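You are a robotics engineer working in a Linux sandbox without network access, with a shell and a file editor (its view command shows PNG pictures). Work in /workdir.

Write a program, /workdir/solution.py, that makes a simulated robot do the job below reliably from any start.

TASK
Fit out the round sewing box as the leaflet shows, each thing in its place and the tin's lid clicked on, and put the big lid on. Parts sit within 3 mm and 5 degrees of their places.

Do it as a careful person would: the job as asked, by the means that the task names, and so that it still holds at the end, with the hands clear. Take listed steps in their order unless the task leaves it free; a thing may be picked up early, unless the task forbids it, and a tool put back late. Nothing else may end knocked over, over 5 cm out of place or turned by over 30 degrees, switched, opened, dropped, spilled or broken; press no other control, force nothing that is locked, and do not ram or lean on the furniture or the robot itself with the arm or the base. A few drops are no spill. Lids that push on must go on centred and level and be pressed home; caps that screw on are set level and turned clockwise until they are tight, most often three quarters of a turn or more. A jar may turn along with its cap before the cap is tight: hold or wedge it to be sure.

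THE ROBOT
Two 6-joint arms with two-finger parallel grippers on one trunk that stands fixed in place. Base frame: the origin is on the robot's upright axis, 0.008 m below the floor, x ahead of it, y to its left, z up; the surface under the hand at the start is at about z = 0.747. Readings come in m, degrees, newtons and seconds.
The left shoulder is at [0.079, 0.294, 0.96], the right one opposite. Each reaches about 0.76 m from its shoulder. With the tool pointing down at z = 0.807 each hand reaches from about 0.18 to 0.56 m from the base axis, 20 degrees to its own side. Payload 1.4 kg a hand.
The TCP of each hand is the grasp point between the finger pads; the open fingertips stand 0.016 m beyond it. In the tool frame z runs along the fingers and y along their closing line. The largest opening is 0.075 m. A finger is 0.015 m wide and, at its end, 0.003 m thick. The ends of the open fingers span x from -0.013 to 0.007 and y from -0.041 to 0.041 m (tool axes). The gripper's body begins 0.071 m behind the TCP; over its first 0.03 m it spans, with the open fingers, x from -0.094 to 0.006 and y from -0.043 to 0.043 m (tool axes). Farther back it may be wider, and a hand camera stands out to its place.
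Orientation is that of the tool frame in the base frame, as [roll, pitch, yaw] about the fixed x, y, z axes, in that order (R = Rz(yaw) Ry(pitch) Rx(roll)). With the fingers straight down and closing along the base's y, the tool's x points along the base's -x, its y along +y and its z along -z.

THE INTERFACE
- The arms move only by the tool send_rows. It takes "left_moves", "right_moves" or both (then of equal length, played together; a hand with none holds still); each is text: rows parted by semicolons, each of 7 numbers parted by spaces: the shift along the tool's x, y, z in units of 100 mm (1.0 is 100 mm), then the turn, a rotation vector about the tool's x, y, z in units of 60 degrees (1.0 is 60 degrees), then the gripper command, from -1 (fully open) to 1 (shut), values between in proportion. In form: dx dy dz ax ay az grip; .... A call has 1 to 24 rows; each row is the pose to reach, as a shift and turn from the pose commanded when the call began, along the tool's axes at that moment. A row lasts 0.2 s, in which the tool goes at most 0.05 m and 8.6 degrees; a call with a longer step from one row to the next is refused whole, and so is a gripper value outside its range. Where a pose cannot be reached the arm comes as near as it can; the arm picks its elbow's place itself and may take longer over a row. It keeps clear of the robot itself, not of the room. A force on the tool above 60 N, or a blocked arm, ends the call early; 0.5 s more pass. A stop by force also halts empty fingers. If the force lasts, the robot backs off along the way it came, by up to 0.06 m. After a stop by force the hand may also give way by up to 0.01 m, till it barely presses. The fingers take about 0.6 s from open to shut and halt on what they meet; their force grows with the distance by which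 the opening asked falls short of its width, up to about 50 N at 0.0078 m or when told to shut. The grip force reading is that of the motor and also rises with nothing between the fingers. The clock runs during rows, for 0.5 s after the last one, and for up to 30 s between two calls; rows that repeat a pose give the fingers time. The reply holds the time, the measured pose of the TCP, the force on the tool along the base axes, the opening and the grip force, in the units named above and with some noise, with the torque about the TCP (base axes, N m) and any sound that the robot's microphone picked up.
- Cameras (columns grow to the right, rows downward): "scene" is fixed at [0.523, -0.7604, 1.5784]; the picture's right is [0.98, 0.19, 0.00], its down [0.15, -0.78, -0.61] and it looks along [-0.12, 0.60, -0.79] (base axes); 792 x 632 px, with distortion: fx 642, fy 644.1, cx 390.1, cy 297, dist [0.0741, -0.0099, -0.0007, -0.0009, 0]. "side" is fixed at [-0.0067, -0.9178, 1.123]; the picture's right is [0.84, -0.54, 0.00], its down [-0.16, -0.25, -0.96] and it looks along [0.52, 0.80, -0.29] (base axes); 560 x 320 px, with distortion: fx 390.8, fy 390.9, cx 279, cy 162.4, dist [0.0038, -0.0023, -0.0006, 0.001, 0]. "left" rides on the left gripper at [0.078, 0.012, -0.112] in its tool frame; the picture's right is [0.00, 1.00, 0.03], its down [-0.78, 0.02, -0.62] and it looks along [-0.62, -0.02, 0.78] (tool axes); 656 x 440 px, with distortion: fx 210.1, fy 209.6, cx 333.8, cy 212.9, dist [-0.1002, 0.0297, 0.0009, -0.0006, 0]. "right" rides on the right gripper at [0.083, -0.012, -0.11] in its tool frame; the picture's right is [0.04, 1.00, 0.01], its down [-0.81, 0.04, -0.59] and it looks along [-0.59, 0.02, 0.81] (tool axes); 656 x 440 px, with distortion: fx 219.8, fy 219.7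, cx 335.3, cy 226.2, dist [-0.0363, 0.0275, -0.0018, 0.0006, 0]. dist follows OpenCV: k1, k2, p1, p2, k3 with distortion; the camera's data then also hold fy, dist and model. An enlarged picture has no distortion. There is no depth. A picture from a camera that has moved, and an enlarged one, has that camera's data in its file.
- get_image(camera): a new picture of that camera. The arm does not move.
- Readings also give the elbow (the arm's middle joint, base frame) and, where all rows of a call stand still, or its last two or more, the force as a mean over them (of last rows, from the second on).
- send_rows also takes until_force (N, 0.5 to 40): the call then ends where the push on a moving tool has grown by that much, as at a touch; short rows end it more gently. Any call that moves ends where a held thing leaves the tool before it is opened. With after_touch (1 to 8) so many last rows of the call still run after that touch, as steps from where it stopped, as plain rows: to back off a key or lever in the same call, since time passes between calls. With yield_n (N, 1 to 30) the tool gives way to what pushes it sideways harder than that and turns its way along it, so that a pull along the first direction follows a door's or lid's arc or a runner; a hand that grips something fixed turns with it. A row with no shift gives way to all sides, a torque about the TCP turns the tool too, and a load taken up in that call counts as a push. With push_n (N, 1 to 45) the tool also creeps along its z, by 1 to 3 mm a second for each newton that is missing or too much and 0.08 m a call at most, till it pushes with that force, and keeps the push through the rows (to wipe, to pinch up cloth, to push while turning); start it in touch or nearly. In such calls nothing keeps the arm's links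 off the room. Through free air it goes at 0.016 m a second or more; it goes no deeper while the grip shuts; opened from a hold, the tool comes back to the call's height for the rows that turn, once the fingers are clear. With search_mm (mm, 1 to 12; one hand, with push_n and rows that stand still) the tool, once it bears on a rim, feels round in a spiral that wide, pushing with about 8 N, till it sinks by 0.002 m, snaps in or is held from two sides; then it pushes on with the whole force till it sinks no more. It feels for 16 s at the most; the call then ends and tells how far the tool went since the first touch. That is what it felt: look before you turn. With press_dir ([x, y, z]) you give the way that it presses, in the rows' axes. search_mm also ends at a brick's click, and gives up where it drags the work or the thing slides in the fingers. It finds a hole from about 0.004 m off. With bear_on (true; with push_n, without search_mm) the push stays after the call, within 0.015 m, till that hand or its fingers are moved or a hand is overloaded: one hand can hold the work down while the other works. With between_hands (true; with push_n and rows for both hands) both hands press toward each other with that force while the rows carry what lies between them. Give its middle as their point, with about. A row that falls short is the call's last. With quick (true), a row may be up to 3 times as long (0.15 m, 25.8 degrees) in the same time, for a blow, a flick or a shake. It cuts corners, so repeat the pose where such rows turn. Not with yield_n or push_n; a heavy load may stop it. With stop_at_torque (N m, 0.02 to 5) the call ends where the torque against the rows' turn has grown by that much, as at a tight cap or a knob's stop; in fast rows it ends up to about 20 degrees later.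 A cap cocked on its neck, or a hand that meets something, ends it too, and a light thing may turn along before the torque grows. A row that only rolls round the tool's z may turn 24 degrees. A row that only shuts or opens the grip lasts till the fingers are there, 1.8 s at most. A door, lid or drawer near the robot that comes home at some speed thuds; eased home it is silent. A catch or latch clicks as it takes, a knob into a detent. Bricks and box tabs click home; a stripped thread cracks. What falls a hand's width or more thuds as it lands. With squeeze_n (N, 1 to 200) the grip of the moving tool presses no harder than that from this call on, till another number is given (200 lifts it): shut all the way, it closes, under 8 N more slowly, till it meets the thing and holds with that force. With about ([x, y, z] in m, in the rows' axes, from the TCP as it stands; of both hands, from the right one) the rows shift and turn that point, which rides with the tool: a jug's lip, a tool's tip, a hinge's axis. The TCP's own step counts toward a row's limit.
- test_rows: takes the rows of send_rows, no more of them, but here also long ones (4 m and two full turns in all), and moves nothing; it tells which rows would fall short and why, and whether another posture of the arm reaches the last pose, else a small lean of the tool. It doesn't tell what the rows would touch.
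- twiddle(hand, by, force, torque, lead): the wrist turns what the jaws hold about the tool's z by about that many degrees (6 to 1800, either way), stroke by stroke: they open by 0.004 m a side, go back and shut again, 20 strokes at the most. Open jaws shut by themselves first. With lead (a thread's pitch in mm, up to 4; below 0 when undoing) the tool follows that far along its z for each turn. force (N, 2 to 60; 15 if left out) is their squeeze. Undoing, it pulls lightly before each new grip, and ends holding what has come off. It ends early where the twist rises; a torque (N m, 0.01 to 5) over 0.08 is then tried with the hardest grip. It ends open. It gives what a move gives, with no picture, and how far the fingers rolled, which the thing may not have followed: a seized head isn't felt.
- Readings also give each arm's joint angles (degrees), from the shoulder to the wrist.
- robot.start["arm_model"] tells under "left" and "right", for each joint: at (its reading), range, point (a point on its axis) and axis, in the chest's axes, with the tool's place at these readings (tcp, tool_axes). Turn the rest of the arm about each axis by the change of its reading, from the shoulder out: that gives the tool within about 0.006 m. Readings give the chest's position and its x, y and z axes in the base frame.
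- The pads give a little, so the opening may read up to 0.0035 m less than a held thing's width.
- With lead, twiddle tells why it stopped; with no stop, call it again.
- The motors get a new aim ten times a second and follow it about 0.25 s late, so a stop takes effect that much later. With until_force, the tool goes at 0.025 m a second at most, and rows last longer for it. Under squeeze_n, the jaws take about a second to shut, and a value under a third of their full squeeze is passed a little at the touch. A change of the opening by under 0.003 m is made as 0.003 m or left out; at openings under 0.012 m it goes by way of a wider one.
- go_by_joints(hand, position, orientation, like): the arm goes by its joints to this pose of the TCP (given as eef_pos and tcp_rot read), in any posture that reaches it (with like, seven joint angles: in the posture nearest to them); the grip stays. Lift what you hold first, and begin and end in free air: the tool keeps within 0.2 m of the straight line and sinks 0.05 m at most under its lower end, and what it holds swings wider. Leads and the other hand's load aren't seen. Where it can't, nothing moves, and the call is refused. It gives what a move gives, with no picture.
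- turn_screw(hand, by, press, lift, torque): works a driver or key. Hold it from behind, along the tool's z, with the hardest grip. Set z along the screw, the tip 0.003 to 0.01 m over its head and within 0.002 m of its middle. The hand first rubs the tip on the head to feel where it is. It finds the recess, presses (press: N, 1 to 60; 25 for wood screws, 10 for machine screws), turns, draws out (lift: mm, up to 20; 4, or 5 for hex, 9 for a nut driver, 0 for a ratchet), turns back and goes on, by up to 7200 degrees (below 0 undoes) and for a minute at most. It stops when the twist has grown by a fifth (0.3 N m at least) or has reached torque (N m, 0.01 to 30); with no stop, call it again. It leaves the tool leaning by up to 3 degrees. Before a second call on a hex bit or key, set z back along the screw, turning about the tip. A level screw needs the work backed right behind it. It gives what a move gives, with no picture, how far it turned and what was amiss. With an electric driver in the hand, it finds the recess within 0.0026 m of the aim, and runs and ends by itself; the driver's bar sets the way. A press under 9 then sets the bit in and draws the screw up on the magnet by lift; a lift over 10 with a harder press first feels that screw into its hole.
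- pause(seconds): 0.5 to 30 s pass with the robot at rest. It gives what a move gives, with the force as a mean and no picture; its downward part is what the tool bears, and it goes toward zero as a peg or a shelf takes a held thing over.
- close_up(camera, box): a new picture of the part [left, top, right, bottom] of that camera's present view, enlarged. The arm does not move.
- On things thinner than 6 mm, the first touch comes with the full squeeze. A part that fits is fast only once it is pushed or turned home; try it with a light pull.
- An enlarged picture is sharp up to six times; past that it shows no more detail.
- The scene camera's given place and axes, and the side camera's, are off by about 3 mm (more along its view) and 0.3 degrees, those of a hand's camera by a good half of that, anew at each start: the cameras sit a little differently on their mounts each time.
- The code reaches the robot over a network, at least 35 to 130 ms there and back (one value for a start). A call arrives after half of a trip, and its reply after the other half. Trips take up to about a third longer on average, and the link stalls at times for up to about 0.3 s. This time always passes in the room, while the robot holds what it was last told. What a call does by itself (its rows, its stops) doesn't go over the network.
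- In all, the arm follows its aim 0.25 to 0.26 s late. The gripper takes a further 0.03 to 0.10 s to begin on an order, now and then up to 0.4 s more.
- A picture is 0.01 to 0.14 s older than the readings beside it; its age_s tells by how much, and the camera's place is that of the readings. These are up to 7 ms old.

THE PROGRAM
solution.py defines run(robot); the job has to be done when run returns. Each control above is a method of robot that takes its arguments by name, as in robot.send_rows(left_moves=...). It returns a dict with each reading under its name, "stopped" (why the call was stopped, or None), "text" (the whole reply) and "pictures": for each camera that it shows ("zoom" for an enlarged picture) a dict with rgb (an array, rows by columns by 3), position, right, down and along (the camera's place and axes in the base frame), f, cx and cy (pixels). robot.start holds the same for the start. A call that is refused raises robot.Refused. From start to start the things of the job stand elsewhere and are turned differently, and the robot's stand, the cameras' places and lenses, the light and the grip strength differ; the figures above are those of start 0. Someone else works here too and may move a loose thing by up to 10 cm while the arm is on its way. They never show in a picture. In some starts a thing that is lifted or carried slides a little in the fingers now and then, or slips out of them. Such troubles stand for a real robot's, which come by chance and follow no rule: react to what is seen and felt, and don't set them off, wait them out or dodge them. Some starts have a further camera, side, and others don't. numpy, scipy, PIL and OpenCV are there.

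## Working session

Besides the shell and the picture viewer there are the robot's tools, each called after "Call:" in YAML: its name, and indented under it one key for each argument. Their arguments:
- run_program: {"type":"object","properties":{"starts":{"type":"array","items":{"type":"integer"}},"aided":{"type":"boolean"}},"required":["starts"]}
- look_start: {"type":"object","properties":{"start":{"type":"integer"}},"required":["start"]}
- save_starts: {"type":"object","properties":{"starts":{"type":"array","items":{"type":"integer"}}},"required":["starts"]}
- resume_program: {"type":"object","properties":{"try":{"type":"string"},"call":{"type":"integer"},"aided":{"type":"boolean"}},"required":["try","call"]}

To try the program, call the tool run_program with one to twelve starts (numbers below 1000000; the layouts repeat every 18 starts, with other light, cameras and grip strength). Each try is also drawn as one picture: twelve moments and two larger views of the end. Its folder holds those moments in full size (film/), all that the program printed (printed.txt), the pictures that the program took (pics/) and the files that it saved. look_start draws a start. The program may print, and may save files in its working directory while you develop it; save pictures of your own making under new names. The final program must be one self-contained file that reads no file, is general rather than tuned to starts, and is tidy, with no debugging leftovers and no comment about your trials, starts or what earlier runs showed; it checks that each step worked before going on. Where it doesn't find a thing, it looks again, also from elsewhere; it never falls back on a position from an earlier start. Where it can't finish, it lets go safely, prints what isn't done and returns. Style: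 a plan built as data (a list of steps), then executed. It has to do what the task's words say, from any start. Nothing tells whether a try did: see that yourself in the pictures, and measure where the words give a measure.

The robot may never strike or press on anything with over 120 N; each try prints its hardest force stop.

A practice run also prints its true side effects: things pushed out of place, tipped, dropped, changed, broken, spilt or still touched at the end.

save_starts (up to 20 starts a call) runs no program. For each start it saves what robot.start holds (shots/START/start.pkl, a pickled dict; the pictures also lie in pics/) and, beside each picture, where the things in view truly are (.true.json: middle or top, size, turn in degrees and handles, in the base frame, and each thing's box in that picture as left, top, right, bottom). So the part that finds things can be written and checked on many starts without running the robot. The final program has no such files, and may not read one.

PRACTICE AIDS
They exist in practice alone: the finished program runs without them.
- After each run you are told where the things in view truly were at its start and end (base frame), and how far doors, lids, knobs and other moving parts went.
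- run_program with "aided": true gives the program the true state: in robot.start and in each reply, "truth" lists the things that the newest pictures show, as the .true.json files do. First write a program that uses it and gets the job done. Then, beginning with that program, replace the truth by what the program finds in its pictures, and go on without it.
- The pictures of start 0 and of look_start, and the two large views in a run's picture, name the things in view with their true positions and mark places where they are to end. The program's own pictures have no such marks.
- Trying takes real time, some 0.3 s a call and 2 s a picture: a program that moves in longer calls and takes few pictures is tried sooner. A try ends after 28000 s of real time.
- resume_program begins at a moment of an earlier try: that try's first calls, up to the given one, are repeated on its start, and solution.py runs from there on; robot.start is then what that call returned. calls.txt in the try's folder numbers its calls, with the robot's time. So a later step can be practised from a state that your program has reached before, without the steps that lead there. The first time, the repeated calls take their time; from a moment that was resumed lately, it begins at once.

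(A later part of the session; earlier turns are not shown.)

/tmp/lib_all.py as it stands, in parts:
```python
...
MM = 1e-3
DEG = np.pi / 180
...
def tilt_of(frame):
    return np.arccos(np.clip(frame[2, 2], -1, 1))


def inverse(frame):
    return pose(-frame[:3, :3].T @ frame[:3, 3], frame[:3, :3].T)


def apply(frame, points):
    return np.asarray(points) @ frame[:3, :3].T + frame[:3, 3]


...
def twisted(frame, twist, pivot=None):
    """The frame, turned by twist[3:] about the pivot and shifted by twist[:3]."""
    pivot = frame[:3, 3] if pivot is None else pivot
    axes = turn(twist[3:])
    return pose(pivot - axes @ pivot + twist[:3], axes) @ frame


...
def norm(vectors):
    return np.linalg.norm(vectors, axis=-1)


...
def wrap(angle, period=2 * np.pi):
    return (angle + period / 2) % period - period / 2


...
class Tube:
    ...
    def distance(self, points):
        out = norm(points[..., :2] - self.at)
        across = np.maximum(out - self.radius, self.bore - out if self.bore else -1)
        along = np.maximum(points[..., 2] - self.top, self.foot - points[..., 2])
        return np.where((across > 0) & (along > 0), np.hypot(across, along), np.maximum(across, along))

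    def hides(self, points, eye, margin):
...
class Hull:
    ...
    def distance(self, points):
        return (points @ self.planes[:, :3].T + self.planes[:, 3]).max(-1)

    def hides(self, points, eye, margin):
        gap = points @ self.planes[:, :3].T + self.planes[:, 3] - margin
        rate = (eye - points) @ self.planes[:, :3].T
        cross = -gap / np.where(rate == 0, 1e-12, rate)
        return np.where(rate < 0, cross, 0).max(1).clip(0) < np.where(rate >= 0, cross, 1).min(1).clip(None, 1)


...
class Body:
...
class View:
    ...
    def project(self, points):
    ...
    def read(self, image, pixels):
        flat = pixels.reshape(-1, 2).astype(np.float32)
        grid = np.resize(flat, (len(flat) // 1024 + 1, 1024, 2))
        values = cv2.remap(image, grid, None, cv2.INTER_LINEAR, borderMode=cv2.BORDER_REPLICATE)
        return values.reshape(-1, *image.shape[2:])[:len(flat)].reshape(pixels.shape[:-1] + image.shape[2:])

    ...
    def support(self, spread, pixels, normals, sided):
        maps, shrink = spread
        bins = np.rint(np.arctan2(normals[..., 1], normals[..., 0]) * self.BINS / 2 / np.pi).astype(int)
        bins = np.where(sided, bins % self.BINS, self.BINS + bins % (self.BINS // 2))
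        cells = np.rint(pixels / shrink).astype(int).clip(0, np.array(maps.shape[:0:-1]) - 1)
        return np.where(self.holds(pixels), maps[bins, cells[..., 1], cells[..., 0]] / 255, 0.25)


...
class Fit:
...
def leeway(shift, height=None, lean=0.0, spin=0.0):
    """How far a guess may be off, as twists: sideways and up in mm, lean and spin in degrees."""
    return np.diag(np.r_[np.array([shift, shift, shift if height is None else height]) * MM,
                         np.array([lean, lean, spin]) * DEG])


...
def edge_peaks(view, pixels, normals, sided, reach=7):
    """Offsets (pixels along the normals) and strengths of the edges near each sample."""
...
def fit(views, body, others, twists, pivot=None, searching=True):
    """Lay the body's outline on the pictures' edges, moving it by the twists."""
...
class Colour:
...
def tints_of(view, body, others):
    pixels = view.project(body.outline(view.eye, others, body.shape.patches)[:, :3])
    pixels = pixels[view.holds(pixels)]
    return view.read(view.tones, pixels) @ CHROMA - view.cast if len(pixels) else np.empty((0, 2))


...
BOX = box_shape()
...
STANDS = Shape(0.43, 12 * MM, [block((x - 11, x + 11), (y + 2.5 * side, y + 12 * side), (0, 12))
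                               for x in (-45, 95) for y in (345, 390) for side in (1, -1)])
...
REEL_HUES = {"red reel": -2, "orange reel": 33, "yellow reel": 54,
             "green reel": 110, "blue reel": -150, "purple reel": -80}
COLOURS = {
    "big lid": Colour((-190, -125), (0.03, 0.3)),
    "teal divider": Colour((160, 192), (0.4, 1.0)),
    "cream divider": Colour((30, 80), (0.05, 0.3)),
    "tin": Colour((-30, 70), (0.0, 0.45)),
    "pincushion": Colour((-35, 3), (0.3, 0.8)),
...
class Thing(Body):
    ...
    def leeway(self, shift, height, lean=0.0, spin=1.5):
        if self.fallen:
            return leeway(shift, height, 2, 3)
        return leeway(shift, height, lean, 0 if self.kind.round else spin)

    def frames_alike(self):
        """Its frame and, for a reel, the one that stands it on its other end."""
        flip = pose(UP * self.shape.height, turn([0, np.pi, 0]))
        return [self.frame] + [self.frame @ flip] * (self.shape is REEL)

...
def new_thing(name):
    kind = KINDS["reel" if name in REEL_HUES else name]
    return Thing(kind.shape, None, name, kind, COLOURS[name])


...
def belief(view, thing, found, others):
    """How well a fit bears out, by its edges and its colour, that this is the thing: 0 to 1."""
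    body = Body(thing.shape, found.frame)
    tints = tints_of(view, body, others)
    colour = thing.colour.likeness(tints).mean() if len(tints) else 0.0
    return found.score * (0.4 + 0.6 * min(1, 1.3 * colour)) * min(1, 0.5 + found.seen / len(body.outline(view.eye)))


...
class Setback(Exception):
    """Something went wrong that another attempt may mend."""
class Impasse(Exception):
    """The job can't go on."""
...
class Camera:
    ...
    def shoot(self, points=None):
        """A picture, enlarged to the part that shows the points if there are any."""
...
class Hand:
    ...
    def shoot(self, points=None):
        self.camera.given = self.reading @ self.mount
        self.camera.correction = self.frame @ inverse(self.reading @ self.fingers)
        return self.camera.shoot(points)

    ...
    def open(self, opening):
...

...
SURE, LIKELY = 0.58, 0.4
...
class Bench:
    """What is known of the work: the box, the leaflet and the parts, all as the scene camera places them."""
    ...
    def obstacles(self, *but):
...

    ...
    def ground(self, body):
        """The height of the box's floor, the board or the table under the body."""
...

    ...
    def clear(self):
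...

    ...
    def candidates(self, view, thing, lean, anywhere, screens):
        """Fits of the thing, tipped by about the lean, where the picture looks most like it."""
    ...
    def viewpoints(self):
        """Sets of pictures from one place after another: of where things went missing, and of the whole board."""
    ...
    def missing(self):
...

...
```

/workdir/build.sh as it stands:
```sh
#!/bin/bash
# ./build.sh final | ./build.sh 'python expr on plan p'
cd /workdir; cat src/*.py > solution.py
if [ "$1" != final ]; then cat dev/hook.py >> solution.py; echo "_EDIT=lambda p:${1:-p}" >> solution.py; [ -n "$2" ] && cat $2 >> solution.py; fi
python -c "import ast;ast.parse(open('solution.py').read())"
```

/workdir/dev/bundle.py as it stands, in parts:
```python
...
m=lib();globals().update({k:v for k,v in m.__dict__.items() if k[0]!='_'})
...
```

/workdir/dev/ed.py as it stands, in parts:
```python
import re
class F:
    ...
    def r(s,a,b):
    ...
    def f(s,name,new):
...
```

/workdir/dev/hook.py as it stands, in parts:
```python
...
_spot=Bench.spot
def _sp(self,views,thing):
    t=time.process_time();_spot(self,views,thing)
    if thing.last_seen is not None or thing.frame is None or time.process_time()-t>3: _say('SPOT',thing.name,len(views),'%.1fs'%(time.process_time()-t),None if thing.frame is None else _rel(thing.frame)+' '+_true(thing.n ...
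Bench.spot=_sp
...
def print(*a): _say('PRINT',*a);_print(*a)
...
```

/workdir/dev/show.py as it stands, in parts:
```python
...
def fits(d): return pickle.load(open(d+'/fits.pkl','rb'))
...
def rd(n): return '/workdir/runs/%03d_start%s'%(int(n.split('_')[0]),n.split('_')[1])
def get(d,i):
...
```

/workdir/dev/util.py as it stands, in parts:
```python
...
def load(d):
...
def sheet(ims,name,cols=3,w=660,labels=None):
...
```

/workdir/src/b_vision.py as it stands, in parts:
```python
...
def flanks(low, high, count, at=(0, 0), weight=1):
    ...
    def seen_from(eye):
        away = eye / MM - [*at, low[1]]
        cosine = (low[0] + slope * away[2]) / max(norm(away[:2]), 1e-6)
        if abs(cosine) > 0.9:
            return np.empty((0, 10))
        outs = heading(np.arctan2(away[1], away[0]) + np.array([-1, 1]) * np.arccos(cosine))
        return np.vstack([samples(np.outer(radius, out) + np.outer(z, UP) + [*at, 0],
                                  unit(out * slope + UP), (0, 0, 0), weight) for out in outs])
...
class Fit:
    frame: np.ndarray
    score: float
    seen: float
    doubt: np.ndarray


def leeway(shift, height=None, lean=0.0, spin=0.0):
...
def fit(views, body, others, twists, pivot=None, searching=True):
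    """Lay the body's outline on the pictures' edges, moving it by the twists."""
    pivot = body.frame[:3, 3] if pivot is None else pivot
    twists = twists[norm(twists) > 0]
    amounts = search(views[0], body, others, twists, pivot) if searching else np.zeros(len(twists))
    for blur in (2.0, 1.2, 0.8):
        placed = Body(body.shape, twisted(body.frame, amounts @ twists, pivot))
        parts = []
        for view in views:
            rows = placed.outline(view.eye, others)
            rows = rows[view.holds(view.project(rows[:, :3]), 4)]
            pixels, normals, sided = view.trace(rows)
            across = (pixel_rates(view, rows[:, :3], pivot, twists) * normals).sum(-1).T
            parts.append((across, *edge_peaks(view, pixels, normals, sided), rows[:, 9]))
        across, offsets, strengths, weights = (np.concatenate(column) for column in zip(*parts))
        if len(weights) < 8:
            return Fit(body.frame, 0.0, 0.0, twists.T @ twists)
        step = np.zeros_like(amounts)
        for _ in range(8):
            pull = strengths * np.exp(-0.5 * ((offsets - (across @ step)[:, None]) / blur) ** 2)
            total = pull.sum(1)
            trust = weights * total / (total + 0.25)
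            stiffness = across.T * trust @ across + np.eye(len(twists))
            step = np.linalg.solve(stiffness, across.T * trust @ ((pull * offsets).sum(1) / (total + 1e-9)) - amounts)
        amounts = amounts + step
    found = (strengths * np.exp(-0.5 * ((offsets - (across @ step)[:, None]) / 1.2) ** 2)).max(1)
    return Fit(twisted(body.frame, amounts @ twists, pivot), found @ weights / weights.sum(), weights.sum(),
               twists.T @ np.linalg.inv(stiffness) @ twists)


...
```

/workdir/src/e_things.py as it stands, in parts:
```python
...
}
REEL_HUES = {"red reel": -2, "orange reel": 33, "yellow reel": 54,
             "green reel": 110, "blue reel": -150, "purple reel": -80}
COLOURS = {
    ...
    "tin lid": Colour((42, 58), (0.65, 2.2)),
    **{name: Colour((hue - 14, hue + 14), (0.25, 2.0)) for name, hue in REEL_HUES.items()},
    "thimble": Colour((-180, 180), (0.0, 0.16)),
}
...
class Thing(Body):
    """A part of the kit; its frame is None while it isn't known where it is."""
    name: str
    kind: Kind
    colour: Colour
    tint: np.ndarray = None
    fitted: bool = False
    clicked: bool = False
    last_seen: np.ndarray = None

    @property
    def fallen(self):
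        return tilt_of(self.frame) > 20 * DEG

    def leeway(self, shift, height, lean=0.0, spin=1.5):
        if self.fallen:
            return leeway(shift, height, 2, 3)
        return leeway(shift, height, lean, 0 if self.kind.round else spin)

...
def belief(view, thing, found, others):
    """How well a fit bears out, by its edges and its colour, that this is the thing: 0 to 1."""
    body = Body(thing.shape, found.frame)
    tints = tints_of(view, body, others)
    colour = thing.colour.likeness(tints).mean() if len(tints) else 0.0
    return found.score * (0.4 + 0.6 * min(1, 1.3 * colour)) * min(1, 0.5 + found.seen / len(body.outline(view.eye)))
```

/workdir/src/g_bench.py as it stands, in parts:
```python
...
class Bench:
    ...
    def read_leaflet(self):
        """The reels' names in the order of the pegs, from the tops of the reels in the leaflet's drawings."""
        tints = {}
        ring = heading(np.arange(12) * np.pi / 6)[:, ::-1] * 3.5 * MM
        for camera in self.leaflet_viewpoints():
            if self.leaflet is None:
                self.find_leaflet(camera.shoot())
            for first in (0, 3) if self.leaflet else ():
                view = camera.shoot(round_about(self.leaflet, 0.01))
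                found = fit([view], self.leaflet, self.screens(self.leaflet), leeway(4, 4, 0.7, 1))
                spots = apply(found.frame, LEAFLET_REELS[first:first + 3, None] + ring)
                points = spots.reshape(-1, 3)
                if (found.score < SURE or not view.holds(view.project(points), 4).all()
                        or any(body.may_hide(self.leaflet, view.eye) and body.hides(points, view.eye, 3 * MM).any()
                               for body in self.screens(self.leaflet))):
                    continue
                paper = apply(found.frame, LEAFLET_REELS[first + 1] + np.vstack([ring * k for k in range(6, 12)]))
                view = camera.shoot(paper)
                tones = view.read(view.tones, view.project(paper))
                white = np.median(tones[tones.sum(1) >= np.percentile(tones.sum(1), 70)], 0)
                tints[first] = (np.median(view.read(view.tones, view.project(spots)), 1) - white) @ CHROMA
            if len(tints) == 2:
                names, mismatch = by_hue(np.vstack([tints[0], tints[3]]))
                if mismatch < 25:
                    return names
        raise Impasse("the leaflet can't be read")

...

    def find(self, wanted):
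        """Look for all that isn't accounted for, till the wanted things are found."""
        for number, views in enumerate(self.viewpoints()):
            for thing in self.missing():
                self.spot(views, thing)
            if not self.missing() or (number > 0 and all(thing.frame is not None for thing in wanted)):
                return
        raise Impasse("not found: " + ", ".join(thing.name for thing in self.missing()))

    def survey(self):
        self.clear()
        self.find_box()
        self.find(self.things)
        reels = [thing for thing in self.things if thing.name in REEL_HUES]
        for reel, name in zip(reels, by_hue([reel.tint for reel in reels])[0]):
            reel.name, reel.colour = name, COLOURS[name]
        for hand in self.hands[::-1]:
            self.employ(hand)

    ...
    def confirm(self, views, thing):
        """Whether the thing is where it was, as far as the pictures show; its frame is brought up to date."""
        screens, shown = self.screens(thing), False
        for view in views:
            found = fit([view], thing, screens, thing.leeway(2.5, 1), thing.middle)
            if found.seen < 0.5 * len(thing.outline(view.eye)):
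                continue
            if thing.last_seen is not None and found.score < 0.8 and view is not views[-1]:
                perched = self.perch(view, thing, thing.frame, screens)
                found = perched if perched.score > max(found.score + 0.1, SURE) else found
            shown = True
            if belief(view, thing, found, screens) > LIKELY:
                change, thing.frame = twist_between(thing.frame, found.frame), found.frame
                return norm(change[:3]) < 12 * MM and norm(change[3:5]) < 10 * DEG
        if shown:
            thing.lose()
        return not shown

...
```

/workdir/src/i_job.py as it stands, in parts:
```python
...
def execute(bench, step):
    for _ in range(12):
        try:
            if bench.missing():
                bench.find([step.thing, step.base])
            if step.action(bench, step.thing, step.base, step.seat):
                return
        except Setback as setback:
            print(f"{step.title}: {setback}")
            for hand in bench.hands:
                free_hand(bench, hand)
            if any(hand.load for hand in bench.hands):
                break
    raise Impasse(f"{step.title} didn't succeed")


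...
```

```bash
cd /workdir && ./py - <<'E'
from ed import F
with F('b') as e:
    e.r("""    seen: float
    doubt: np.ndarray
""","""    seen: float
    doubt: np.ndarray
    all_round: float = 0.0  # the score with all sides of the outline counting alike
""")
    e.r("""            parts.append((across, *edge_peaks(view, pixels, normals, sided), rows[:, 9]))
        across, offsets, strengths, weights = (np.concatenate(column) for column in zip(*parts))
""","""            sides = np.angle((pixels - view.project(placed.middle)) @ [1, 1j]) // (45 * DEG)
            parts.append((across, *edge_peaks(view, pixels, normals, sided), rows[:, 9], sides))
        across, offsets, strengths, weights, sides = (np.concatenate(column) for column in zip(*parts))
""")
    e.r("""    return Fit(twisted(body.frame, amounts @ twists, pivot), found @ weights / weights.sum(), weights.sum(),
               twists.T @ np.linalg.inv(stiffness) @ twists)
""","""    crowding = np.maximum((sides[:, None] == sides).sum(1), 5)
    return Fit(twisted(body.frame, amounts @ twists, pivot), found @ weights / weights.sum(), weights.sum(),
               twists.T @ np.linalg.inv(stiffness) @ twists, np.average(found, weights=1 / crowding))
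""")
with F('e') as e:
    e.r("""    **{name: Colour((hue - 14, hue + 14), (0.25, 2.0)) for name, hue in REEL_HUES.items()},
""","""    **dict.fromkeys(("red reel", "orange reel", "yellow reel"), Colour((-14, 66), (0.45, 2.0))),
    "green reel": Colour((95, 150), (0.22, 2.0)),
    "blue reel": Colour((-168, -132), (0.3, 2.0)),
    "purple reel": Colour((-104, -68), (0.24, 2.0)),
""")
    e.r('''REEL_HUES = {"red reel": -2, "orange reel": 33, "yellow reel": 54,
             "green reel": 110, "blue reel": -150, "purple reel": -80}''','''REEL_HUES = {"red reel": 0, "orange reel": 33, "yellow reel": 54,
             "green reel": 112, "blue reel": -148, "purple reel": -84}''')
    e.r("""    last_seen: np.ndarray = None
""","""    last_seen: np.ndarray = None
    ruled_out: list = field(default_factory=list)
""")
    e.f('lose','''
    def lose(self, looked=False):
        """Forget where it is; if that place was looked at, it is suspect from now on."""
        self.ruled_out += [self.middle] * looked
        self.last_seen = self.middle if self.last_seen is None else self.last_seen
        self.frame, self.fitted = None, False
''')
    e.f('by_hue','''
def by_hue(tints, names):
    """Which of the named reels these tints belong to, and the worst mismatch in degrees."""
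    hues = np.degrees(np.arctan2(*np.transpose(tints)[::-1]))
    apart = np.abs(wrap(hues[:, None] - [REEL_HUES[name] for name in names], 360))
    rows, columns = linear_sum_assignment(apart ** 2)
    return [names[column] for column in columns], apart[rows, columns].max()
''')
    e.r("return found.score * (0.4","return found.all_round * (0.4")
with F('g') as e:
    e.r("body.hides(points, view.eye, 3 * MM)","body.hides(points, view.eye, 1.5 * MM)")
    e.r("by_hue(np.vstack([tints[0], tints[3]]))","by_hue(np.vstack([tints[0], tints[3]]), list(REEL_HUES))")
    e.f('spot','''
    def spot(self, views, thing, wary):
        """Search the pictures for the thing and note where it is, if they show it for sure. While wary,
        it takes more to believe that it is anywhere but upright on the board."""
        screens, best = self.screens(thing), SURE
        for lean, anywhere in [(0, False), *((lean, True) for lean in (0, *thing.kind.leans))]:
            if best > 0.74 or (anywhere and thing.last_seen is None and (wary or best > SURE)):
                break
            for view in views:
                for found in self.candidates(view, thing, lean, anywhere, screens):
                    body = Body(thing.shape, found.frame)
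                    oddities = [lean > 0, abs(tilt_of(found.frame) / DEG - lean) > 0.1, wary and anywhere,
                                thing.last_seen is not None and norm((body.middle - thing.last_seen)[:2]) > 0.15,
                                *3 * [norm(body.middle - place) < 15 * MM for place in thing.ruled_out]]
                    worth = belief(view, thing, found, screens) - 0.04 * sum(oddities)
                    tints = tints_of(view, body, screens)
                    if worth > best and len(tints):
                        best, thing.frame, thing.tint = worth, found.frame, np.median(tints, 0)
                        thing.frame = min(thing.frames_alike(), key=tilt_of)
''')
    e.f('find','''
    def find(self, wanted):
        """Look for all that isn't accounted for, till the wanted things are found."""
        sought = self.missing()
        for wary in (True, False):
            for number, views in enumerate(self.viewpoints()):
                for thing in self.missing():
                    self.spot(views, thing, wary)
                if not self.missing() or (number > 0 and all(thing.frame is not None for thing in wanted)):
                    reels = {reel.name: reel for reel in sought if reel.name in REEL_HUES}
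                    found = [(reel.tint, reel.frame) for reel in reels.values() if reel.frame is not None]
                    if len(found) == len(reels):
                        for name, (_, frame) in zip(by_hue([tint for tint, _ in found], list(reels))[0], found):
                            reels[name].frame = frame
                        return
        raise Impasse("not found: " + ", ".join(thing.name for thing in self.missing()))
''')
    e.r("""        reels = [thing for thing in self.things if thing.name in REEL_HUES]
        for reel, name in zip(reels, by_hue([reel.tint for reel in reels])[0]):
            reel.name, reel.colour = name, COLOURS[name]
""","")
    e.r("""        if shown:
            thing.lose()
""","""        if shown:
            thing.lose(looked=True)
""")
    e.r("""            thing.lose()
            raise Setback(f"the {thing.name} isn't""","""            thing.lose(looked=True)
            raise Setback(f"the {thing.name} isn't""")
E
grep -n "weight" src/*.py | cut -c1-150
```

```text
src/b_vision.py:5:# direction (3), the way to its lighter side (3, zero where either may be) and a weight.
src/b_vision.py:7:def samples(places, directions, lighter, weight):
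src/b_vision.py:9:    return np.c_[np.hstack(columns), np.full(len(places), float(weight))]
src/b_vision.py:12:def circle(radius, z, count, at=(0, 0), lighter=0, half=0, weight=1):
src/b_vision.py:15:    rows = samples(out * radius + [*at, z], np.cross(UP, out), out * lighter, weight)
src/b_vision.py:19:def line(start, end, count, lighter=(0, 0, 0), weight=1):
src/b_vision.py:21:    rows = samples(start + np.outer((np.arange(count) + 0.5) / count, way), unit(way), lighter, weight)
src/b_vision.py:25:def flanks(low, high, count, at=(0, 0), weight=1):
src/b_vision.py:37:                                  unit(out * slope + UP), (0, 0, 0), weight) for out in outs])
src/b_vision.py:297:        across, offsets, strengths, weights, sides = (np.concatenate(column) for column in zip(*parts))
src/b_vision.py:298:        if len(weights) < 8:
src/b_vision.py:304:            trust = weights * total / (total + 0.25)
src/b_vision.py:310:    return Fit(twisted(body.frame, amounts @ twists, pivot), found @ weights / weights.sum(), weights.sum(),
src/b_vision.py:311:               twists.T @ np.linalg.inv(stiffness) @ twists, np.average(found, weights=1 / crowding))
src/d_chain.py:69:        self.chain, self.sightings, self.weights = chain, [], None
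src/d_chain.py:98:        self.weights = np.linalg.inv(gram)
src/d_chain.py:107:        gain = likeness @ self.weights
```

```bash
cd /workdir && ./py - <<'E'
from ed import F
with F('b') as e:
    e.r("""# direction (3), the way to its lighter side (3, zero where either may be) and a weight.""","""# direction (3) and the way to its lighter side (3, zero where either may be).""")
    e.f('samples','''
def samples(places, directions, lighter=(0, 0, 0)):
    return np.hstack(np.broadcast_arrays(np.asarray(places) * MM, directions, np.asarray(lighter, float)))
''')
    e.r(", weight=1)",")")
    e.r(", (0, 0, 0), weight)",")")
    e.r(", weight)",")")
    e.r(" * size), (0, 0, 0), 1)"," * size))")
    e.r("rows[:, 6:9] @ axes, rows[:, 9]]","rows[:, 6:] @ axes]")
    e.r("rows[..., 6:9]","rows[..., 6:]")
    e.r("view.support(spread, moved, normals, sided) @ rows[:, 9] / rows[:, 9].sum()","view.support(spread, moved, normals, sided).mean(1)")
    e.r(" rows[:, 9], sides))"," sides))")
    e.r("strengths, weights, sides =","strengths, sides =")
    e.r("len(weights) < 8","len(sides) < 8")
    e.r("trust = weights * total","trust = total")
    e.r("found @ weights / weights.sum(), weights.sum(),","found.mean(), len(sides),")
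    e.r("Fit(body.frame, 0.0, 0.0,","Fit(body.frame, 0.0, 0,")
    e.r("    seen: float","    seen: int")
with F('c') as e:
    e.r("out), out, 1)","out), out)")
with F('g') as e:
    e.f('find','''
    def find_missing(self):
        """Look for all that isn't accounted for, and tell the reels among it apart by their hues."""
        reels = {thing.name: thing for thing in self.missing() if thing.name in REEL_HUES}
        for wary, views in ((wary, views) for wary in (True, False) for views in self.viewpoints()):
            for thing in self.missing():
                self.spot(views, thing, wary)
            if not self.missing():
                break
        else:
            raise Impasse("not found: " + ", ".join(thing.name for thing in self.missing()))
        if reels:
            tints, frames = zip(*((reel.tint, reel.frame) for reel in reels.values()))
            for name, frame in zip(by_hue(tints, list(reels))[0], frames):
                reels[name].frame = frame
''')
    e.r("self.find(self.things)","self.find_missing()")
with F('i') as e:
    e.r("bench.find([step.thing, step.base])","bench.find_missing()")
E
cat dev/rp.py; sed -n 18,60p dev/util.py; head -5 dev/bundle.py
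```

```text
from bundle import *
import json,sys,resource,time,types
from PIL import Image
d=sys.argv[1];s=int(d.split('start')[1])%18
S=pickle.load(open(f'/workdir/shots/{s}/start.pkl','rb'))
fs=[f for f in sorted(glob.glob(d+'/pics/*.png')) if '000_' not in f]
class R:
    start=S
    def nxt(s,k):
        f=fs.pop(0);p=json.load(open(f[:-3]+'json'));p['rgb']=np.array(Image.open(f).convert('RGB'));return {'pictures':{k:p}}
    def get_image(s,camera): return s.nxt(camera)
    def close_up(s,camera,box): return s.nxt('zoom')
b=Bench(R())
for h in b.hands: h.post='parked'
mem=lambda:resource.getrusage(0).ru_maxrss/1e3
print(mem());t=time.time();b.find_box(b.scene.shoot());print(mem(),time.time()-t)
vs=next(b.viewpoints())
for th in b.things: b.spot(vs,th);print(th.name,th.frame is not None,mem(),round(time.time()-t,1))
def lib(*parts):
    import types,sys
    m=types.ModuleType('lib');sys.modules['lib']=m
    fs=sorted(glob.glob('/workdir/src/*.py'))
    src=''.join(open(f).read() for f in fs if not parts or f.split('/')[-1][0] in parts)
    open('/tmp/lib_all.py','w').write(src)
    exec(compile(src,'/tmp/lib_all.py','exec'),m.__dict__)
    return m
def draw(view,rows,im=None,col=(0,255,0),s=1):
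    im=cv2.resize(view.rgb,None,fx=s,fy=s,interpolation=cv2.INTER_CUBIC) if im is None else im
    for p in view.project(rows[:,:3]):
        if abs(p).max()<5000: cv2.circle(im,tuple(np.rint(((p+.5)*s-.5)*16).astype(int).tolist()),14,col,-1,cv2.LINE_AA,4)
    return im
RUNS=sorted(glob.glob('/workdir/runs/00[45]_start*'))
def truth(D,name):
    return [t for t in D['truth'] if t['name']==name]
TN={'big lid':'sewing box lid','tin':'button tin','tin lid':'button tin lid','box':'round sewing box'}
def tname(n): return TN.get(n,n if 'cotton' in n else n.replace(' reel',' cotton reel'))
def truth(D,name): return [t for t in D['truth'] if t['name']==tname(name)]
from util import *
m=lib();globals().update({k:v for k,v in m.__dict__.items() if k[0]!='_'})
cv2.setNumThreads(1)
def rpose(r,h): return pose(r[h+'_eef_pos'],Rotation.from_euler('xyz',r[h+'_tcp_rot'],degrees=True).as_matrix())
FING=[(16,-8,4,2.5),(0,-19,6,6),(-14,-31,6,10),(-40,-68,7,27),(-60,-94,7,27)]
```

```bash
cd /workdir && cat > dev/rp.py <<'E'
from show import *
import time
def setup(n):
    d=rd(n);S=pickle.load(open('/workdir/shots/%d/start.pkl'%(int(n.split('_')[1])%18),'rb'))
    class R: start=S
    b=Bench(R());vs={}
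    for i,f in enumerate(fits(d)):
        if not f['who'].startswith('spot'): break
        k=f['views'][0][0]['id']
        if k not in vs:
            oth=f['others'];f['others']=[o for o in oth if o[0]!='CAMERA_BOOM'];F=get(d,i);vs[k]=F['views'][0]
            if i==0: b.box=[o for o in F['others'] if o.shape is BOX][0];arms=[o for o,q in zip(F['others'],f['others']) if not isinstance(q[0],str)]
    b.board=Body(STANDS,b.box.frame);vs=list(vs.values())[:4];b.scene.model.frame=vs[0].frame
    b.hands[0].bodies=lambda:arms;b.hands[1].bodies=lambda:[]
    return b,vs
rec=[];_b=belief
def bel(v,t,f,o): x=_b(v,t,f,o);rec.append((x,f));return x
m.belief=bel
if __name__=='__main__':
  for n in sys.argv[2:]:
    b,vs=setup(n);out=[]
    for th in b.things:
        rec.clear();b.spot(vs,th,True);x,f=max(rec,key=lambda r:r[0]);out.append('%s %.2f(%.2f)'%(th.name[:2]+th.name[-1],x,f.score) if x<.8 else '')
    print(n,' '.join(o for o in out if o),flush=True)
    if sys.argv[1]=='1':
        for name in('orange reel','green reel','thimble','pincushion','tin','tin lid','cream divider'):
            th=new_thing(name);th.last_seen=b.box.middle;rec.clear();t=time.time();b.spot(vs[2:],th,False)
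            print('   ',name,'%.0fs'%(time.time()-t),*['%.2f(%.2f/%d) %s t%.0f'%(x,f.score,f.seen,(apply(inverse(b.box.frame),f.frame[:3,3])/MM).round().astype(int),tilt_of(f.frame)/DEG) for x,f in sorted(rec,key=lambda r:-r[0])[:2]],flush=True)
E
(timeout 550 ./py rp.py 0 10_12 10_6 10_15 10_17 10_26 9_2 9_3 9_4 9_5 9_7 9_9 9_11 9_13 8_1 8_10 8_14 8_16 > /tmp/a.txt 2>&1 &) ; timeout 550 ./py rp.py 1 10_12 9_7 10_17; cat /tmp/a.txt
```

```text
10_12 crr 0.71(0.84) the 0.80(0.78) the 0.75(0.72)
10_12 crr 0.71(0.84) the 0.80(0.78) the 0.75(0.72)Traceback (most recent call last):
  File "/workdir/dev/rp.py", line 27, in <module>
    th=new_thing(name);th.last_seen=b.box.middle;rec.clear();t=time.time();b.spot(vs[2:],th,False)
                                                                           ~~~~~~^^^^^^^^^^^^^^^^^
  File "/tmp/lib_all.py", line 1332, in spot
    for found in self.candidates(view, thing, lean, anywhere, screens):
                 ~~~~~~~~~~~~~~~^^^^^^^^^^^^^^^^^^^^^^^^^^^^^^^^^^^^^^
  File "/tmp/lib_all.py", line 1322, in candidates
    yield self.perch(view, thing, body.frame, screens)
          ~~~~~~~~~~^^^^^^^^^^^^^^^^^^^^^^^^^^^^^^^^^^
  File "/tmp/lib_all.py", line 1311, in perch
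    return fit([view], raised, screens, twists, raised.middle)
  File "/tmp/lib_all.py", line 421, in fit
    rows = placed.outline(view.eye, others)
  File "/tmp/lib_all.py", line 237, in outline
    rows = np.vstack([curve(local_eye) for curve in curves or self.shape.edges])
    return _nx.concatenate(arrs, 0, dtype=dtype, casting=casting)
           ~~~~~~~~~~~~~~~^^^^^^^^^^^^^^^^^^^^^^^^^^^^^^^^^^^^^^^
ValueError: all the input array dimensions except for the concatenation axis must match exactly, but along dimension 1, the array at index 0 has size 9 and the array at index 5 has size 10
```

```bash
cd /workdir && pkill -f rp.py; sed -i 's/np.empty((0, 10))/np.empty((0, 9))/' src/b_vision.py; (timeout 560 ./py rp.py 0 10_12 10_6 10_15 10_17 10_26 9_2 9_3 9_4 9_5 9_7 9_9 9_11 9_13 8_1 8_10 8_14 8_16 > /tmp/a.txt 2>&1 &) ; timeout 560 ./py rp.py 1 10_12 9_7 10_17; cat /tmp/a.txt
```

```text
10_12 crr 0.71(0.84) the 0.80(0.78) the 0.75(0.72)
    orange reel 19s 0.71(0.68/75) [-96 164   8] t62 0.59(0.59/86) [-94 148  15] t33
    green reel 5s 0.63(0.74/66) [-51 257 -14] t15 0.57(0.53/58) [-44 235   5] t63
    thimble 35s 0.80(0.78/86) [148  34   2] t1 0.69(0.67/46) [303 212  -3] t11
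    pincushion 8s 0.52(0.52/153) [119 277  22] t18 0.51(0.57/104) [123 271   8] t20
    tin 44s 0.79(0.78/78) [-45  81  73] t171 0.70(0.68/82) [108 190  28] t180
    tin lid 1s 0.87(0.85/136) [121 133  12] t3 0.24(0.26/56) [119 122  -3] t37
    cream divider 27s 0.62(0.59/140) [-136   80    3] t0 0.59(0.72/139) [-30 401   9] t76
9_7 the 0.79(0.75) the 0.76(0.73)
    orange reel 1s 0.91(0.92/82) [-53 287   1] t0 0.90(0.92/80) [-53 287   1] t0
    green reel 0s 0.86(0.89/95) [157  40   2] t0 0.31(0.39/117) [140  57   0] t0
    thimble 44s 0.81(0.81/48) [271 193   0] t99 0.79(0.76/46) [272 193  -3] t93
    pincushion 7s 0.54(0.66/140) [107 292  18] t55 0.53(0.55/95) [ 95 298   1] t0
    tin 48s 0.75(0.75/104) [-43  47  22] t45 0.74(0.78/58) [-47  46  25] t168
    tin lid 0s 0.80(0.79/90) [140 103   0] t0 0.23(0.58/87) [134 108  -1] t0
    cream divider 14s 0.90(0.93/95) [ 16 348  13] t3 0.78(0.69/120) [ 52 347   7] t1
10_17 the 0.76(0.78) the 0.76(0.78)
    orange reel 2s 0.92(0.93/81) [-95 308   1] t0 0.66(0.67/109) [278 277  27] t10
    green reel 5s 0.62(0.70/84) [ 12 274   6] t30 0.61(0.67/85) [ 12 274   6] t30
    thimble 34s 0.80(0.80/86) [ 50 183   2] t2 0.77(0.79/62) [ 30 236   4] t1
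    pincushion 9s 0.54(0.55/93) [ 92 277   1] t0 0.50(0.53/93) [ 92 277   1] t0
    tin 2s 0.75(0.72/82) [-42  54   6] t0 0.72(0.69/79) [-45  59  17] t12
    tin lid 4s 0.87(0.85/139) [121 104   2] t1 0.82(0.81/134) [119 107   8] t4
    cream divider 26s 0.67(0.58/127) [-136  174  -17] t7 0.64(0.61/131) [  9 347   6] t1
10_12 crr 0.71(0.84) the 0.80(0.78) the 0.75(0.72)
10_6 the 0.76(0.77)
10_15 
10_17 the 0.76(0.78) the 0.76(0.78)
10_26 the 0.77(0.79)
9_2 the 0.79(0.79) the 0.76(0.70)
9_3 the 0.77(0.78)
9_4 the 0.74(0.75)
9_5 bid 0.72(0.97) ter 0.79(0.86) pin 0.76(0.80) grl 0.23(0.45) the 0.50(0.82)
9_7 the 0.79(0.75) the 0.76(0.73)
9_9 crr 0.77(0.84) the 0.75(0.75) the 0.72(0.73)
9_11 the 0.71(0.71) the 0.67(0.70)
9_13 the 0.79(0.78) the 0.70(0.67)
8_1 
8_10 the 0.79(0.82) the 0.77(0.81)
8_14 bll 0.77(0.84) the 0.77(0.76) the 0.74(0.73)
8_16 the 0.77(0.79) the 0.75(0.76)
```

```bash
cd /workdir && ./py - <<'E'
from ed import F
with F('g') as e:
    e.f('spot','''
    def is_possible(self, body, others):
        """Whether the body keeps out of the ground and of the others."""
        core = body.middle + 0.6 * (apply(body.frame, body.shape.skin) - body.middle)
        return body.lowest > self.ground(body) - 5 * MM and all((other.distance(core, MM) < 0).mean() < 0.15
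                                                                for other in others)

    def suspicion(self, thing, body):
        """How much speaks against the thing lying like this body, where none lies of itself: it is tipped,
        far from where it went missing, or the place looked like that from the start."""
        views, screens = self.first_look
        before = max((belief(view, thing, fit([view], body, screens, leeway(1.5, 1, 1, 1), body.middle), screens)
                      for view in views), default=0)
        far = thing.last_seen is not None and norm((body.middle - thing.last_seen)[:2]) > 0.15
        return max(before - LIKELY, 0) + 0.04 * far + 0.03 * np.searchsorted([0.1, 20], tilt_of(body.frame) / DEG)

    def spot(self, views, thing, wary):
        """Search the pictures for the thing and note where it is, if they show it for sure. While wary,
        it takes more to believe that it is anywhere but upright on the board."""
        screens, best = self.screens(thing), SURE
        for lean, anywhere in [(0, False), *((lean, True) for lean in (0, *thing.kind.leans))]:
            if best > 0.72 or (anywhere and thing.last_seen is None and (wary or best > SURE)):
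                break
            for view in views:
                for found in self.candidates(view, thing, lean, anywhere, screens):
                    body = Body(thing.shape, found.frame)
                    worth = belief(view, thing, found, screens)
                    worth -= 0.1 * sum(norm(body.middle - place) < 15 * MM for place in thing.ruled_out)
                    if worth > best and anywhere:
                        worth -= self.suspicion(thing, body) + 0.04 * wary
                    tints = tints_of(view, body, screens)
                    if worth > best and len(tints) and self.is_possible(body, self.obstacles(thing, self.board)):
                        best, thing.frame, thing.tint = worth, found.frame, np.median(tints, 0)
                        thing.frame = min(thing.frames_alike(), key=tilt_of)

    def tiles(self, xs=(0.025,)):
        """Enlarged pictures of the board, in rows at these distances ahead of the box."""
        return [self.scene.shoot(apply(self.board.frame, 0.155 * SQUARE + [x, y, 0]))
                for x in xs for y in (-0.29, -0.08, 0.13, 0.31)]
''')
    e.r("""        square = np.array(list(itertools.product((-1, 1), (-1, 1), (0, 0.2))))
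""","")
    e.r("0.13 * square","0.13 * SQUARE")
    e.r("""        for xs in ((0.025,), (-0.1, 0.15)):
            yield [self.scene.shoot(apply(self.board.frame, 0.155 * square + [x, y, 0]))
                   for x in xs for y in (-0.29, -0.08, 0.13, 0.31)]
""","""        yield self.tiles() if lost else self.first_look[0]
        yield self.tiles((-0.1, 0.15))
""")
    e.r("CARRY = 80 * MM\n","CARRY = 80 * MM\nSQUARE = np.array(list(itertools.product((-1, 1), (-1, 1), (0, 0.2))))\n")
    e.r("self.board = self.box = self.leaflet = None","self.board = self.box = self.leaflet = self.first_look = None")
    e.r("""        self.find_missing()
        for hand""","""        self.first_look = self.tiles(), self.screens()
        self.find_missing()
        self.first_look = self.first_look[0], [Body(body.shape, body.frame) for body in self.screens()]
        for hand""")
E
./py - <<'E'
from rp import *
b,vs=setup('9_5');print(vs[0].cast)
sheet([v.rgb for v in vs],'a',4,440)
for th in b.things:
    rec.clear();b.spot(vs,th,True);x,f=max(rec,key=lambda r:r[0])
    for v in vs:
        t=tints_of(v,Body(th.shape,f.frame),[])
        if len(t)>8: t=np.median(t,0);print(th.name,round(x,2),round(f.all_round,2),round(np.degrees(np.arctan2(t[1],t[0]))),norm(t).round(2),end='; ');break
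E
```

```text
[0.02479696 0.01302465]
big lid 0.72 0.96 -138 0.03; teal divider 0.79 0.79 -180 0.62; cream divider 0.89 0.89 44 0.25; tin 0.84 0.84 39 0.33; pincushion 0.76 0.76 -19 0.38; tin lid 0.87 0.87 51 0.81; red reel 0.96 0.96 32 0.82; orange reel 0.95 0.95 -5 0.75; yellow reel 0.93 0.93 50 0.83; green reel 0.23 0.29 118 0.14; blue reel 0.89 0.89 -151 0.6; purple reel 0.89 0.91 -86 0.43; thimble 0.85 0.92 -39 0.01; thimble 0.5 0.82 -106 0.02; 
```

View /workdir/v/a.png

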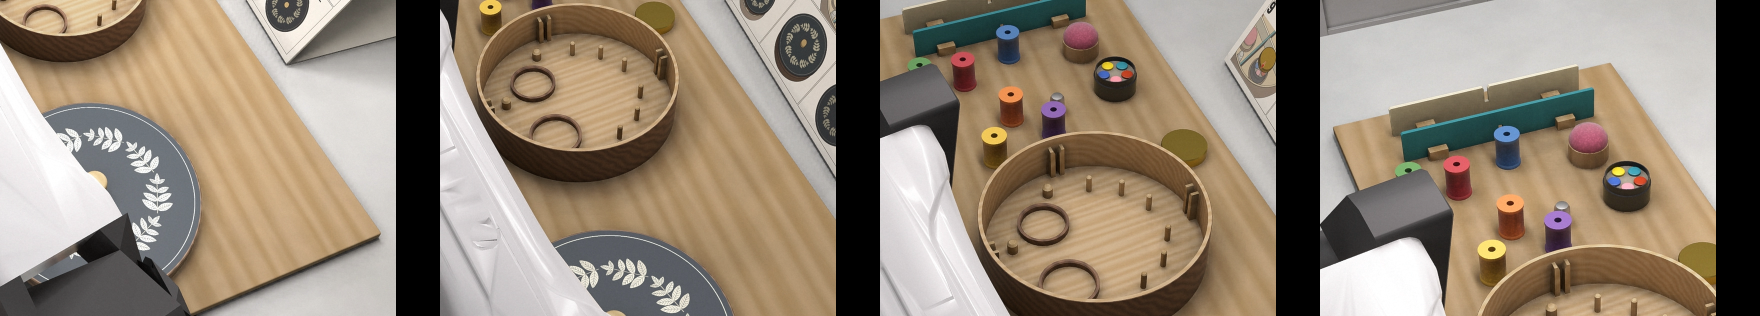

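```bash
cd /workdir && ./py - <<'E'
from ed import F
with F('g') as e:
    e.f('suspicion','''
    def suspicion(self, thing, body):
        """How much speaks against a lost thing lying like this body: that it is tipped, far from where
        it went missing, or that the place looked like that from the start."""
        views, screens = self.first_look
        before = max(belief(view, thing, fit([view], body, screens, leeway(1.5, 1, 1, 1), body.middle), screens)
                     for view in views)
        far = norm((body.middle - thing.last_seen)[:2]) > 0.15
        return max(before - LIKELY, 0) + 0.04 * far + 0.03 * np.searchsorted([0.1, 20], tilt_of(body.frame) / DEG)
''')
    e.r("if worth > best and anywhere:","if worth > best and anywhere and thing.last_seen is not None:")
    e.r("yield self.tiles() if lost else self.first_look[0]","yield self.tiles()")
    e.r("""        self.first_look = self.tiles(), self.screens()
        self.find_missing()
        self.first_look = self.first_look[0], [Body""","""        views = self.tiles()
        for thing in self.things:
            self.spot(views, thing, wary=True)
        self.find_missing()
        self.first_look = views, [Body""")
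    e.r("""        for wary, views in ((wary, views) for wary in (True, False) for views in self.viewpoints()):
            for thing in self.missing():
                self.spot(views, thing, wary)
            if not self.missing():
                break
        else:
            raise Impasse("not found: " + ", ".join(thing.name for thing in self.missing()))
""","""        looks = ((wary, views) for wary in (True, False) for views in self.viewpoints())
        while self.missing():
            wary, views = next(looks, (False, None))
            if views is None:
                raise Impasse("not found: " + ", ".join(thing.name for thing in self.missing()))
            for thing in self.missing():
                self.spot(views, thing, wary)
""")
with F('i') as e:
    e.r("""            if bench.missing():
                bench.find_missing()
""","""            bench.find_missing()
""")
s=open('rp.py').read()
s=s.replace("""    if sys.argv[1]=='1':
""","""    if sys.argv[1]=='1':
        b.first_look=vs,b.screens()
""").replace("print('   ',name,'%.0fs'%(time.time()-t),*[","print('   ',name,'%.0fs'%(time.time()-t),th.frame is not None and (apply(inverse(b.box.frame),th.frame[:3,3])/MM).round(),*[").replace("[:2]],flush","[:1]],flush")
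open('rp.py','w').write(s)
E
(timeout 500 ./py rp.py 1 10_12 9_3 > /tmp/a.txt 2>&1 &) ; timeout 500 ./py rp.py 1 10_17 9_9; sleep 20; cat /tmp/a.txt; ./build.sh
```

```text
10_17 the 0.76(0.78) the 0.76(0.78)
    orange reel 35s False 0.97(0.97/73) [-95 308   1] t0
    green reel 5s False 0.66(0.73/74) [ 12 275   6] t28
    thimble 36s False 0.80(0.80/86) [ 50 183   2] t2
    pincushion 10s False 0.54(0.55/93) [ 92 277   1] t0
    tin 51s False 0.81(0.80/119) [131 201  -1] t10
    tin lid 13s False 0.88(0.87/131) [121 104   2] t1
    cream divider 27s False 0.73(0.86/45) [ 10 345   0] t0
9_9 crr 0.77(0.84) the 0.75(0.75) the 0.72(0.73)
    orange reel 24s False 0.98(0.97/64) [-111  263    1] t0
    green reel 5s False 0.99(0.98/64) [-41 305   1] t0
    thimble 35s False 0.69(0.72/30) [102 195  26] t130
    pincushion 6s False 0.57(0.58/96) [ 81 291   1] t0
    tin 43s False 0.87(0.85/73) [-52  73  69] t170
    tin lid 10s False 0.87(0.85/139) [120 111   9] t1
    cream divider 26s False 0.95(0.93/158) [-136   38  -11] t9
10_12 crr 0.71(0.84) the 0.80(0.78) the 0.75(0.72)
    orange reel 21s False 0.71(0.68/75) [-96 164   8] t62
    green reel 5s False 0.76(0.78/63) [-51 253 -13] t19
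    thimble 40s False 0.80(0.78/86) [148  34   2] t1
    pincushion 9s False 0.52(0.52/153) [119 277  22] t18
    tin 51s False 0.83(0.81/100) [-41  52   5] t1
    tin lid 7s False 0.87(0.85/139) [122 132  12] t4
    cream divider 27s False 0.62(0.59/140) [-136   80    3] t0
9_3 the 0.77(0.78)
    orange reel 16s False 0.80(0.74/90) [-67 151  19] t109
    green reel 5s False 0.88(0.92/86) [ 33 196   1] t0
    thimble 54s False 0.69(0.68/92) [295 219  -2] t101
    pincushion 11s False 0.51(0.63/142) [ 76 289  18] t55
    tin 43s False 0.85(0.85/97) [138 238  -1] t1
    tin lid 9s False 0.91(0.89/83) [140 135   4] t1
    cream divider 27s False 0.88(0.93/99) [ 26 371   0] t0
```

Call:
run_program:
  starts: [6,11]
  aided: true

```text
start 6: the program ran to its end; ended at 11 s after 8 calls; force stops 0; side effects: none; picture: runs/011_start6/film.png
truly, at the start (base frame, m): cream divider middle [0.495, 0.334, 0.775], turned 2.0 degrees; teal divider middle [0.491, 0.394, 0.775], turned 1.0 degrees; red cotton reel middle [0.387, 0.294, 0.775], turned -147.0 degrees; orange cotton reel middle [0.404, 0.181, 0.775], turned -61.0 degrees; yellow cotton reel middle [0.526, 0.304, 0.775], turned -43.0 degrees; purple cotton reel middle [0.422, 0.265, 0.775], turned 170.0 degrees; blue cotton reel middle [0.445, 0.228, 0.775], turned -139.0 degrees; green cotton reel middle [0.494, 0.186, 0.775], turned -98.0 degrees; thimble middle [0.366, 0.195, 0.768], turned -91.0 degrees; thimble middle [0.544, 0.146, 0.768], turned -23.0 degrees; pincushion middle [0.59, 0.283, 0.775], turned -122.0 degrees; button tin middle [0.583, 0.213, 0.771], turned -170.0 degrees; sewing box lid middle [0.55, -0.279, 0.777], turned -174.0 degrees; button tin lid middle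 [0.633, 0.117, 0.762], turned -164.0 degrees; round sewing box middle [0.481, -0.012, 0.783], turned -88.0 degrees; sewing project board middle [0.506, -0.011, 0.757], turned -88.0 degrees
truly, at the end (base frame, m): cream divider middle [0.495, 0.334, 0.775], turned 2.0 degrees; teal divider middle [0.491, 0.394, 0.775], turned 1.0 degrees; red cotton reel middle [0.387, 0.294, 0.775], turned -147.0 degrees; orange cotton reel middle [0.404, 0.181, 0.775], turned -61.0 degrees; yellow cotton reel middle [0.526, 0.304, 0.775], turned -43.0 degrees; purple cotton reel middle [0.422, 0.265, 0.775], turned 170.0 degrees; blue cotton reel middle [0.445, 0.228, 0.775], turned -139.0 degrees; green cotton reel middle [0.494, 0.186, 0.775], turned -98.0 degrees; thimble middle [0.366, 0.195, 0.768], turned -91.0 degrees; thimble middle [0.544, 0.146, 0.768], turned -23.0 degrees; pincushion middle [0.59, 0.283, 0.775], turned -122.0 degrees; button tin middle [0.583, 0.213, 0.771], turned -170.0 degrees; sewing box lid middle [0.55, -0.279, 0.777], turned -174.0 degrees; button tin lid middle [0.633, 0.117, 0.762], turned -164.0 degrees
Traceback (most recent call last):
  File "solution.py", line 2010, in run
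    try: _run(_Spy(robot))
         ~~~~^^^^^^^^^^^^^
  File "solution.py", line 1911, in run
    bench.survey()
    ~~~~~~~~~~~~^^
  File "solution.py", line 1403, in survey
    self.spot(views, thing, wary=True)
    ~~~~~~~~~^^^^^^^^^^^^^^^^^^^^^^^^^
TypeError: _sp() got an unexpected keyword argument 'wary'

calls 8 pics 6 sim 9 real 13 cpu 3

start 11: the program ran to its end; ended at 11 s after 8 calls; force stops 0; side effects: none; picture: runs/011_start11/film.png
truly, at the start (base frame, m): cream divider middle [0.38, 0.366, 0.775], turned 21.0 degrees; teal divider middle [0.376, 0.317, 0.775], turned -175.0 degrees; red cotton reel middle [0.411, 0.12, 0.775], turned -5.0 degrees; orange cotton reel middle [0.435, 0.2, 0.775], turned -40.0 degrees; yellow cotton reel middle [0.394, 0.272, 0.775], turned -88.0 degrees; purple cotton reel middle [0.356, 0.253, 0.775], turned 133.0 degrees; blue cotton reel middle [0.252, 0.088, 0.775], turned -78.0 degrees; green cotton reel middle [0.304, 0.275, 0.775], turned 100.0 degrees; thimble middle [0.287, 0.182, 0.768], turned -177.0 degrees; thimble middle [0.369, 0.132, 0.768], turned 92.0 degrees; pincushion middle [0.455, 0.248, 0.775], turned -87.0 degrees; button tin middle [0.493, 0.194, 0.771], turned -90.0 degrees; sewing box lid middle [0.362, -0.34, 0.777], turned 145.0 degrees; button tin lid middle [0.509, 0.106, 0.763], turned 88.0 degrees; round sewing box middle [0.381, -0.029, 0.783], turned -85.0 degrees; sewing project board middle [0.406, -0.026, 0.757], turned -85.0 degrees
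truly, at the end (base frame, m): cream divider middle [0.38, 0.366, 0.775], turned 21.0 degrees; teal divider middle [0.376, 0.317, 0.775], turned -175.0 degrees; red cotton reel middle [0.411, 0.12, 0.775], turned -5.0 degrees; orange cotton reel middle [0.435, 0.2, 0.775], turned -40.0 degrees; yellow cotton reel middle [0.394, 0.272, 0.775], turned -88.0 degrees; purple cotton reel middle [0.356, 0.253, 0.775], turned 133.0 degrees; blue cotton reel middle [0.252, 0.088, 0.775], turned -78.0 degrees; green cotton reel middle [0.304, 0.275, 0.775], turned 100.0 degrees; thimble middle [0.287, 0.182, 0.768], turned -177.0 degrees; thimble middle [0.369, 0.132, 0.768], turned 92.0 degrees; pincushion middle [0.455, 0.248, 0.775], turned -87.0 degrees; button tin middle [0.493, 0.194, 0.771], turned -90.0 degrees; sewing box lid middle [0.362, -0.34, 0.777], turned 145.0 degrees; button tin lid middle [0.509, 0.106, 0.763], turned 88.0 degrees
Traceback (most recent call last):
  File "solution.py", line 2010, in run
    try: _run(_Spy(robot))
         ~~~~^^^^^^^^^^^^^
  File "solution.py", line 1911, in run
    bench.survey()
    ~~~~~~~~~~~~^^
  File "solution.py", line 1403, in survey
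    self.spot(views, thing, wary=True)
    ~~~~~~~~~^^^^^^^^^^^^^^^^^^^^^^^^^
TypeError: _sp() got an unexpected keyword argument 'wary'

calls 8 pics 6 sim 9 real 14 cpu 3
```

```bash
cd /workdir && sed -i 's/def _sp(self,views,thing):/def _sp(self,views,thing,wary):/; s/_spot(self,views,thing)$/_spot(self,views,thing,wary)/' dev/hook.py && sed -i 's/ or time.process_time()-t>3: _say/: _say/' dev/hook.py && grep -n "_spot" dev/hook.py; ./build.sh
```

```text
73:_spot=Bench.spot
75:    t=time.process_time();_spot(self,views,thing,wary)
```

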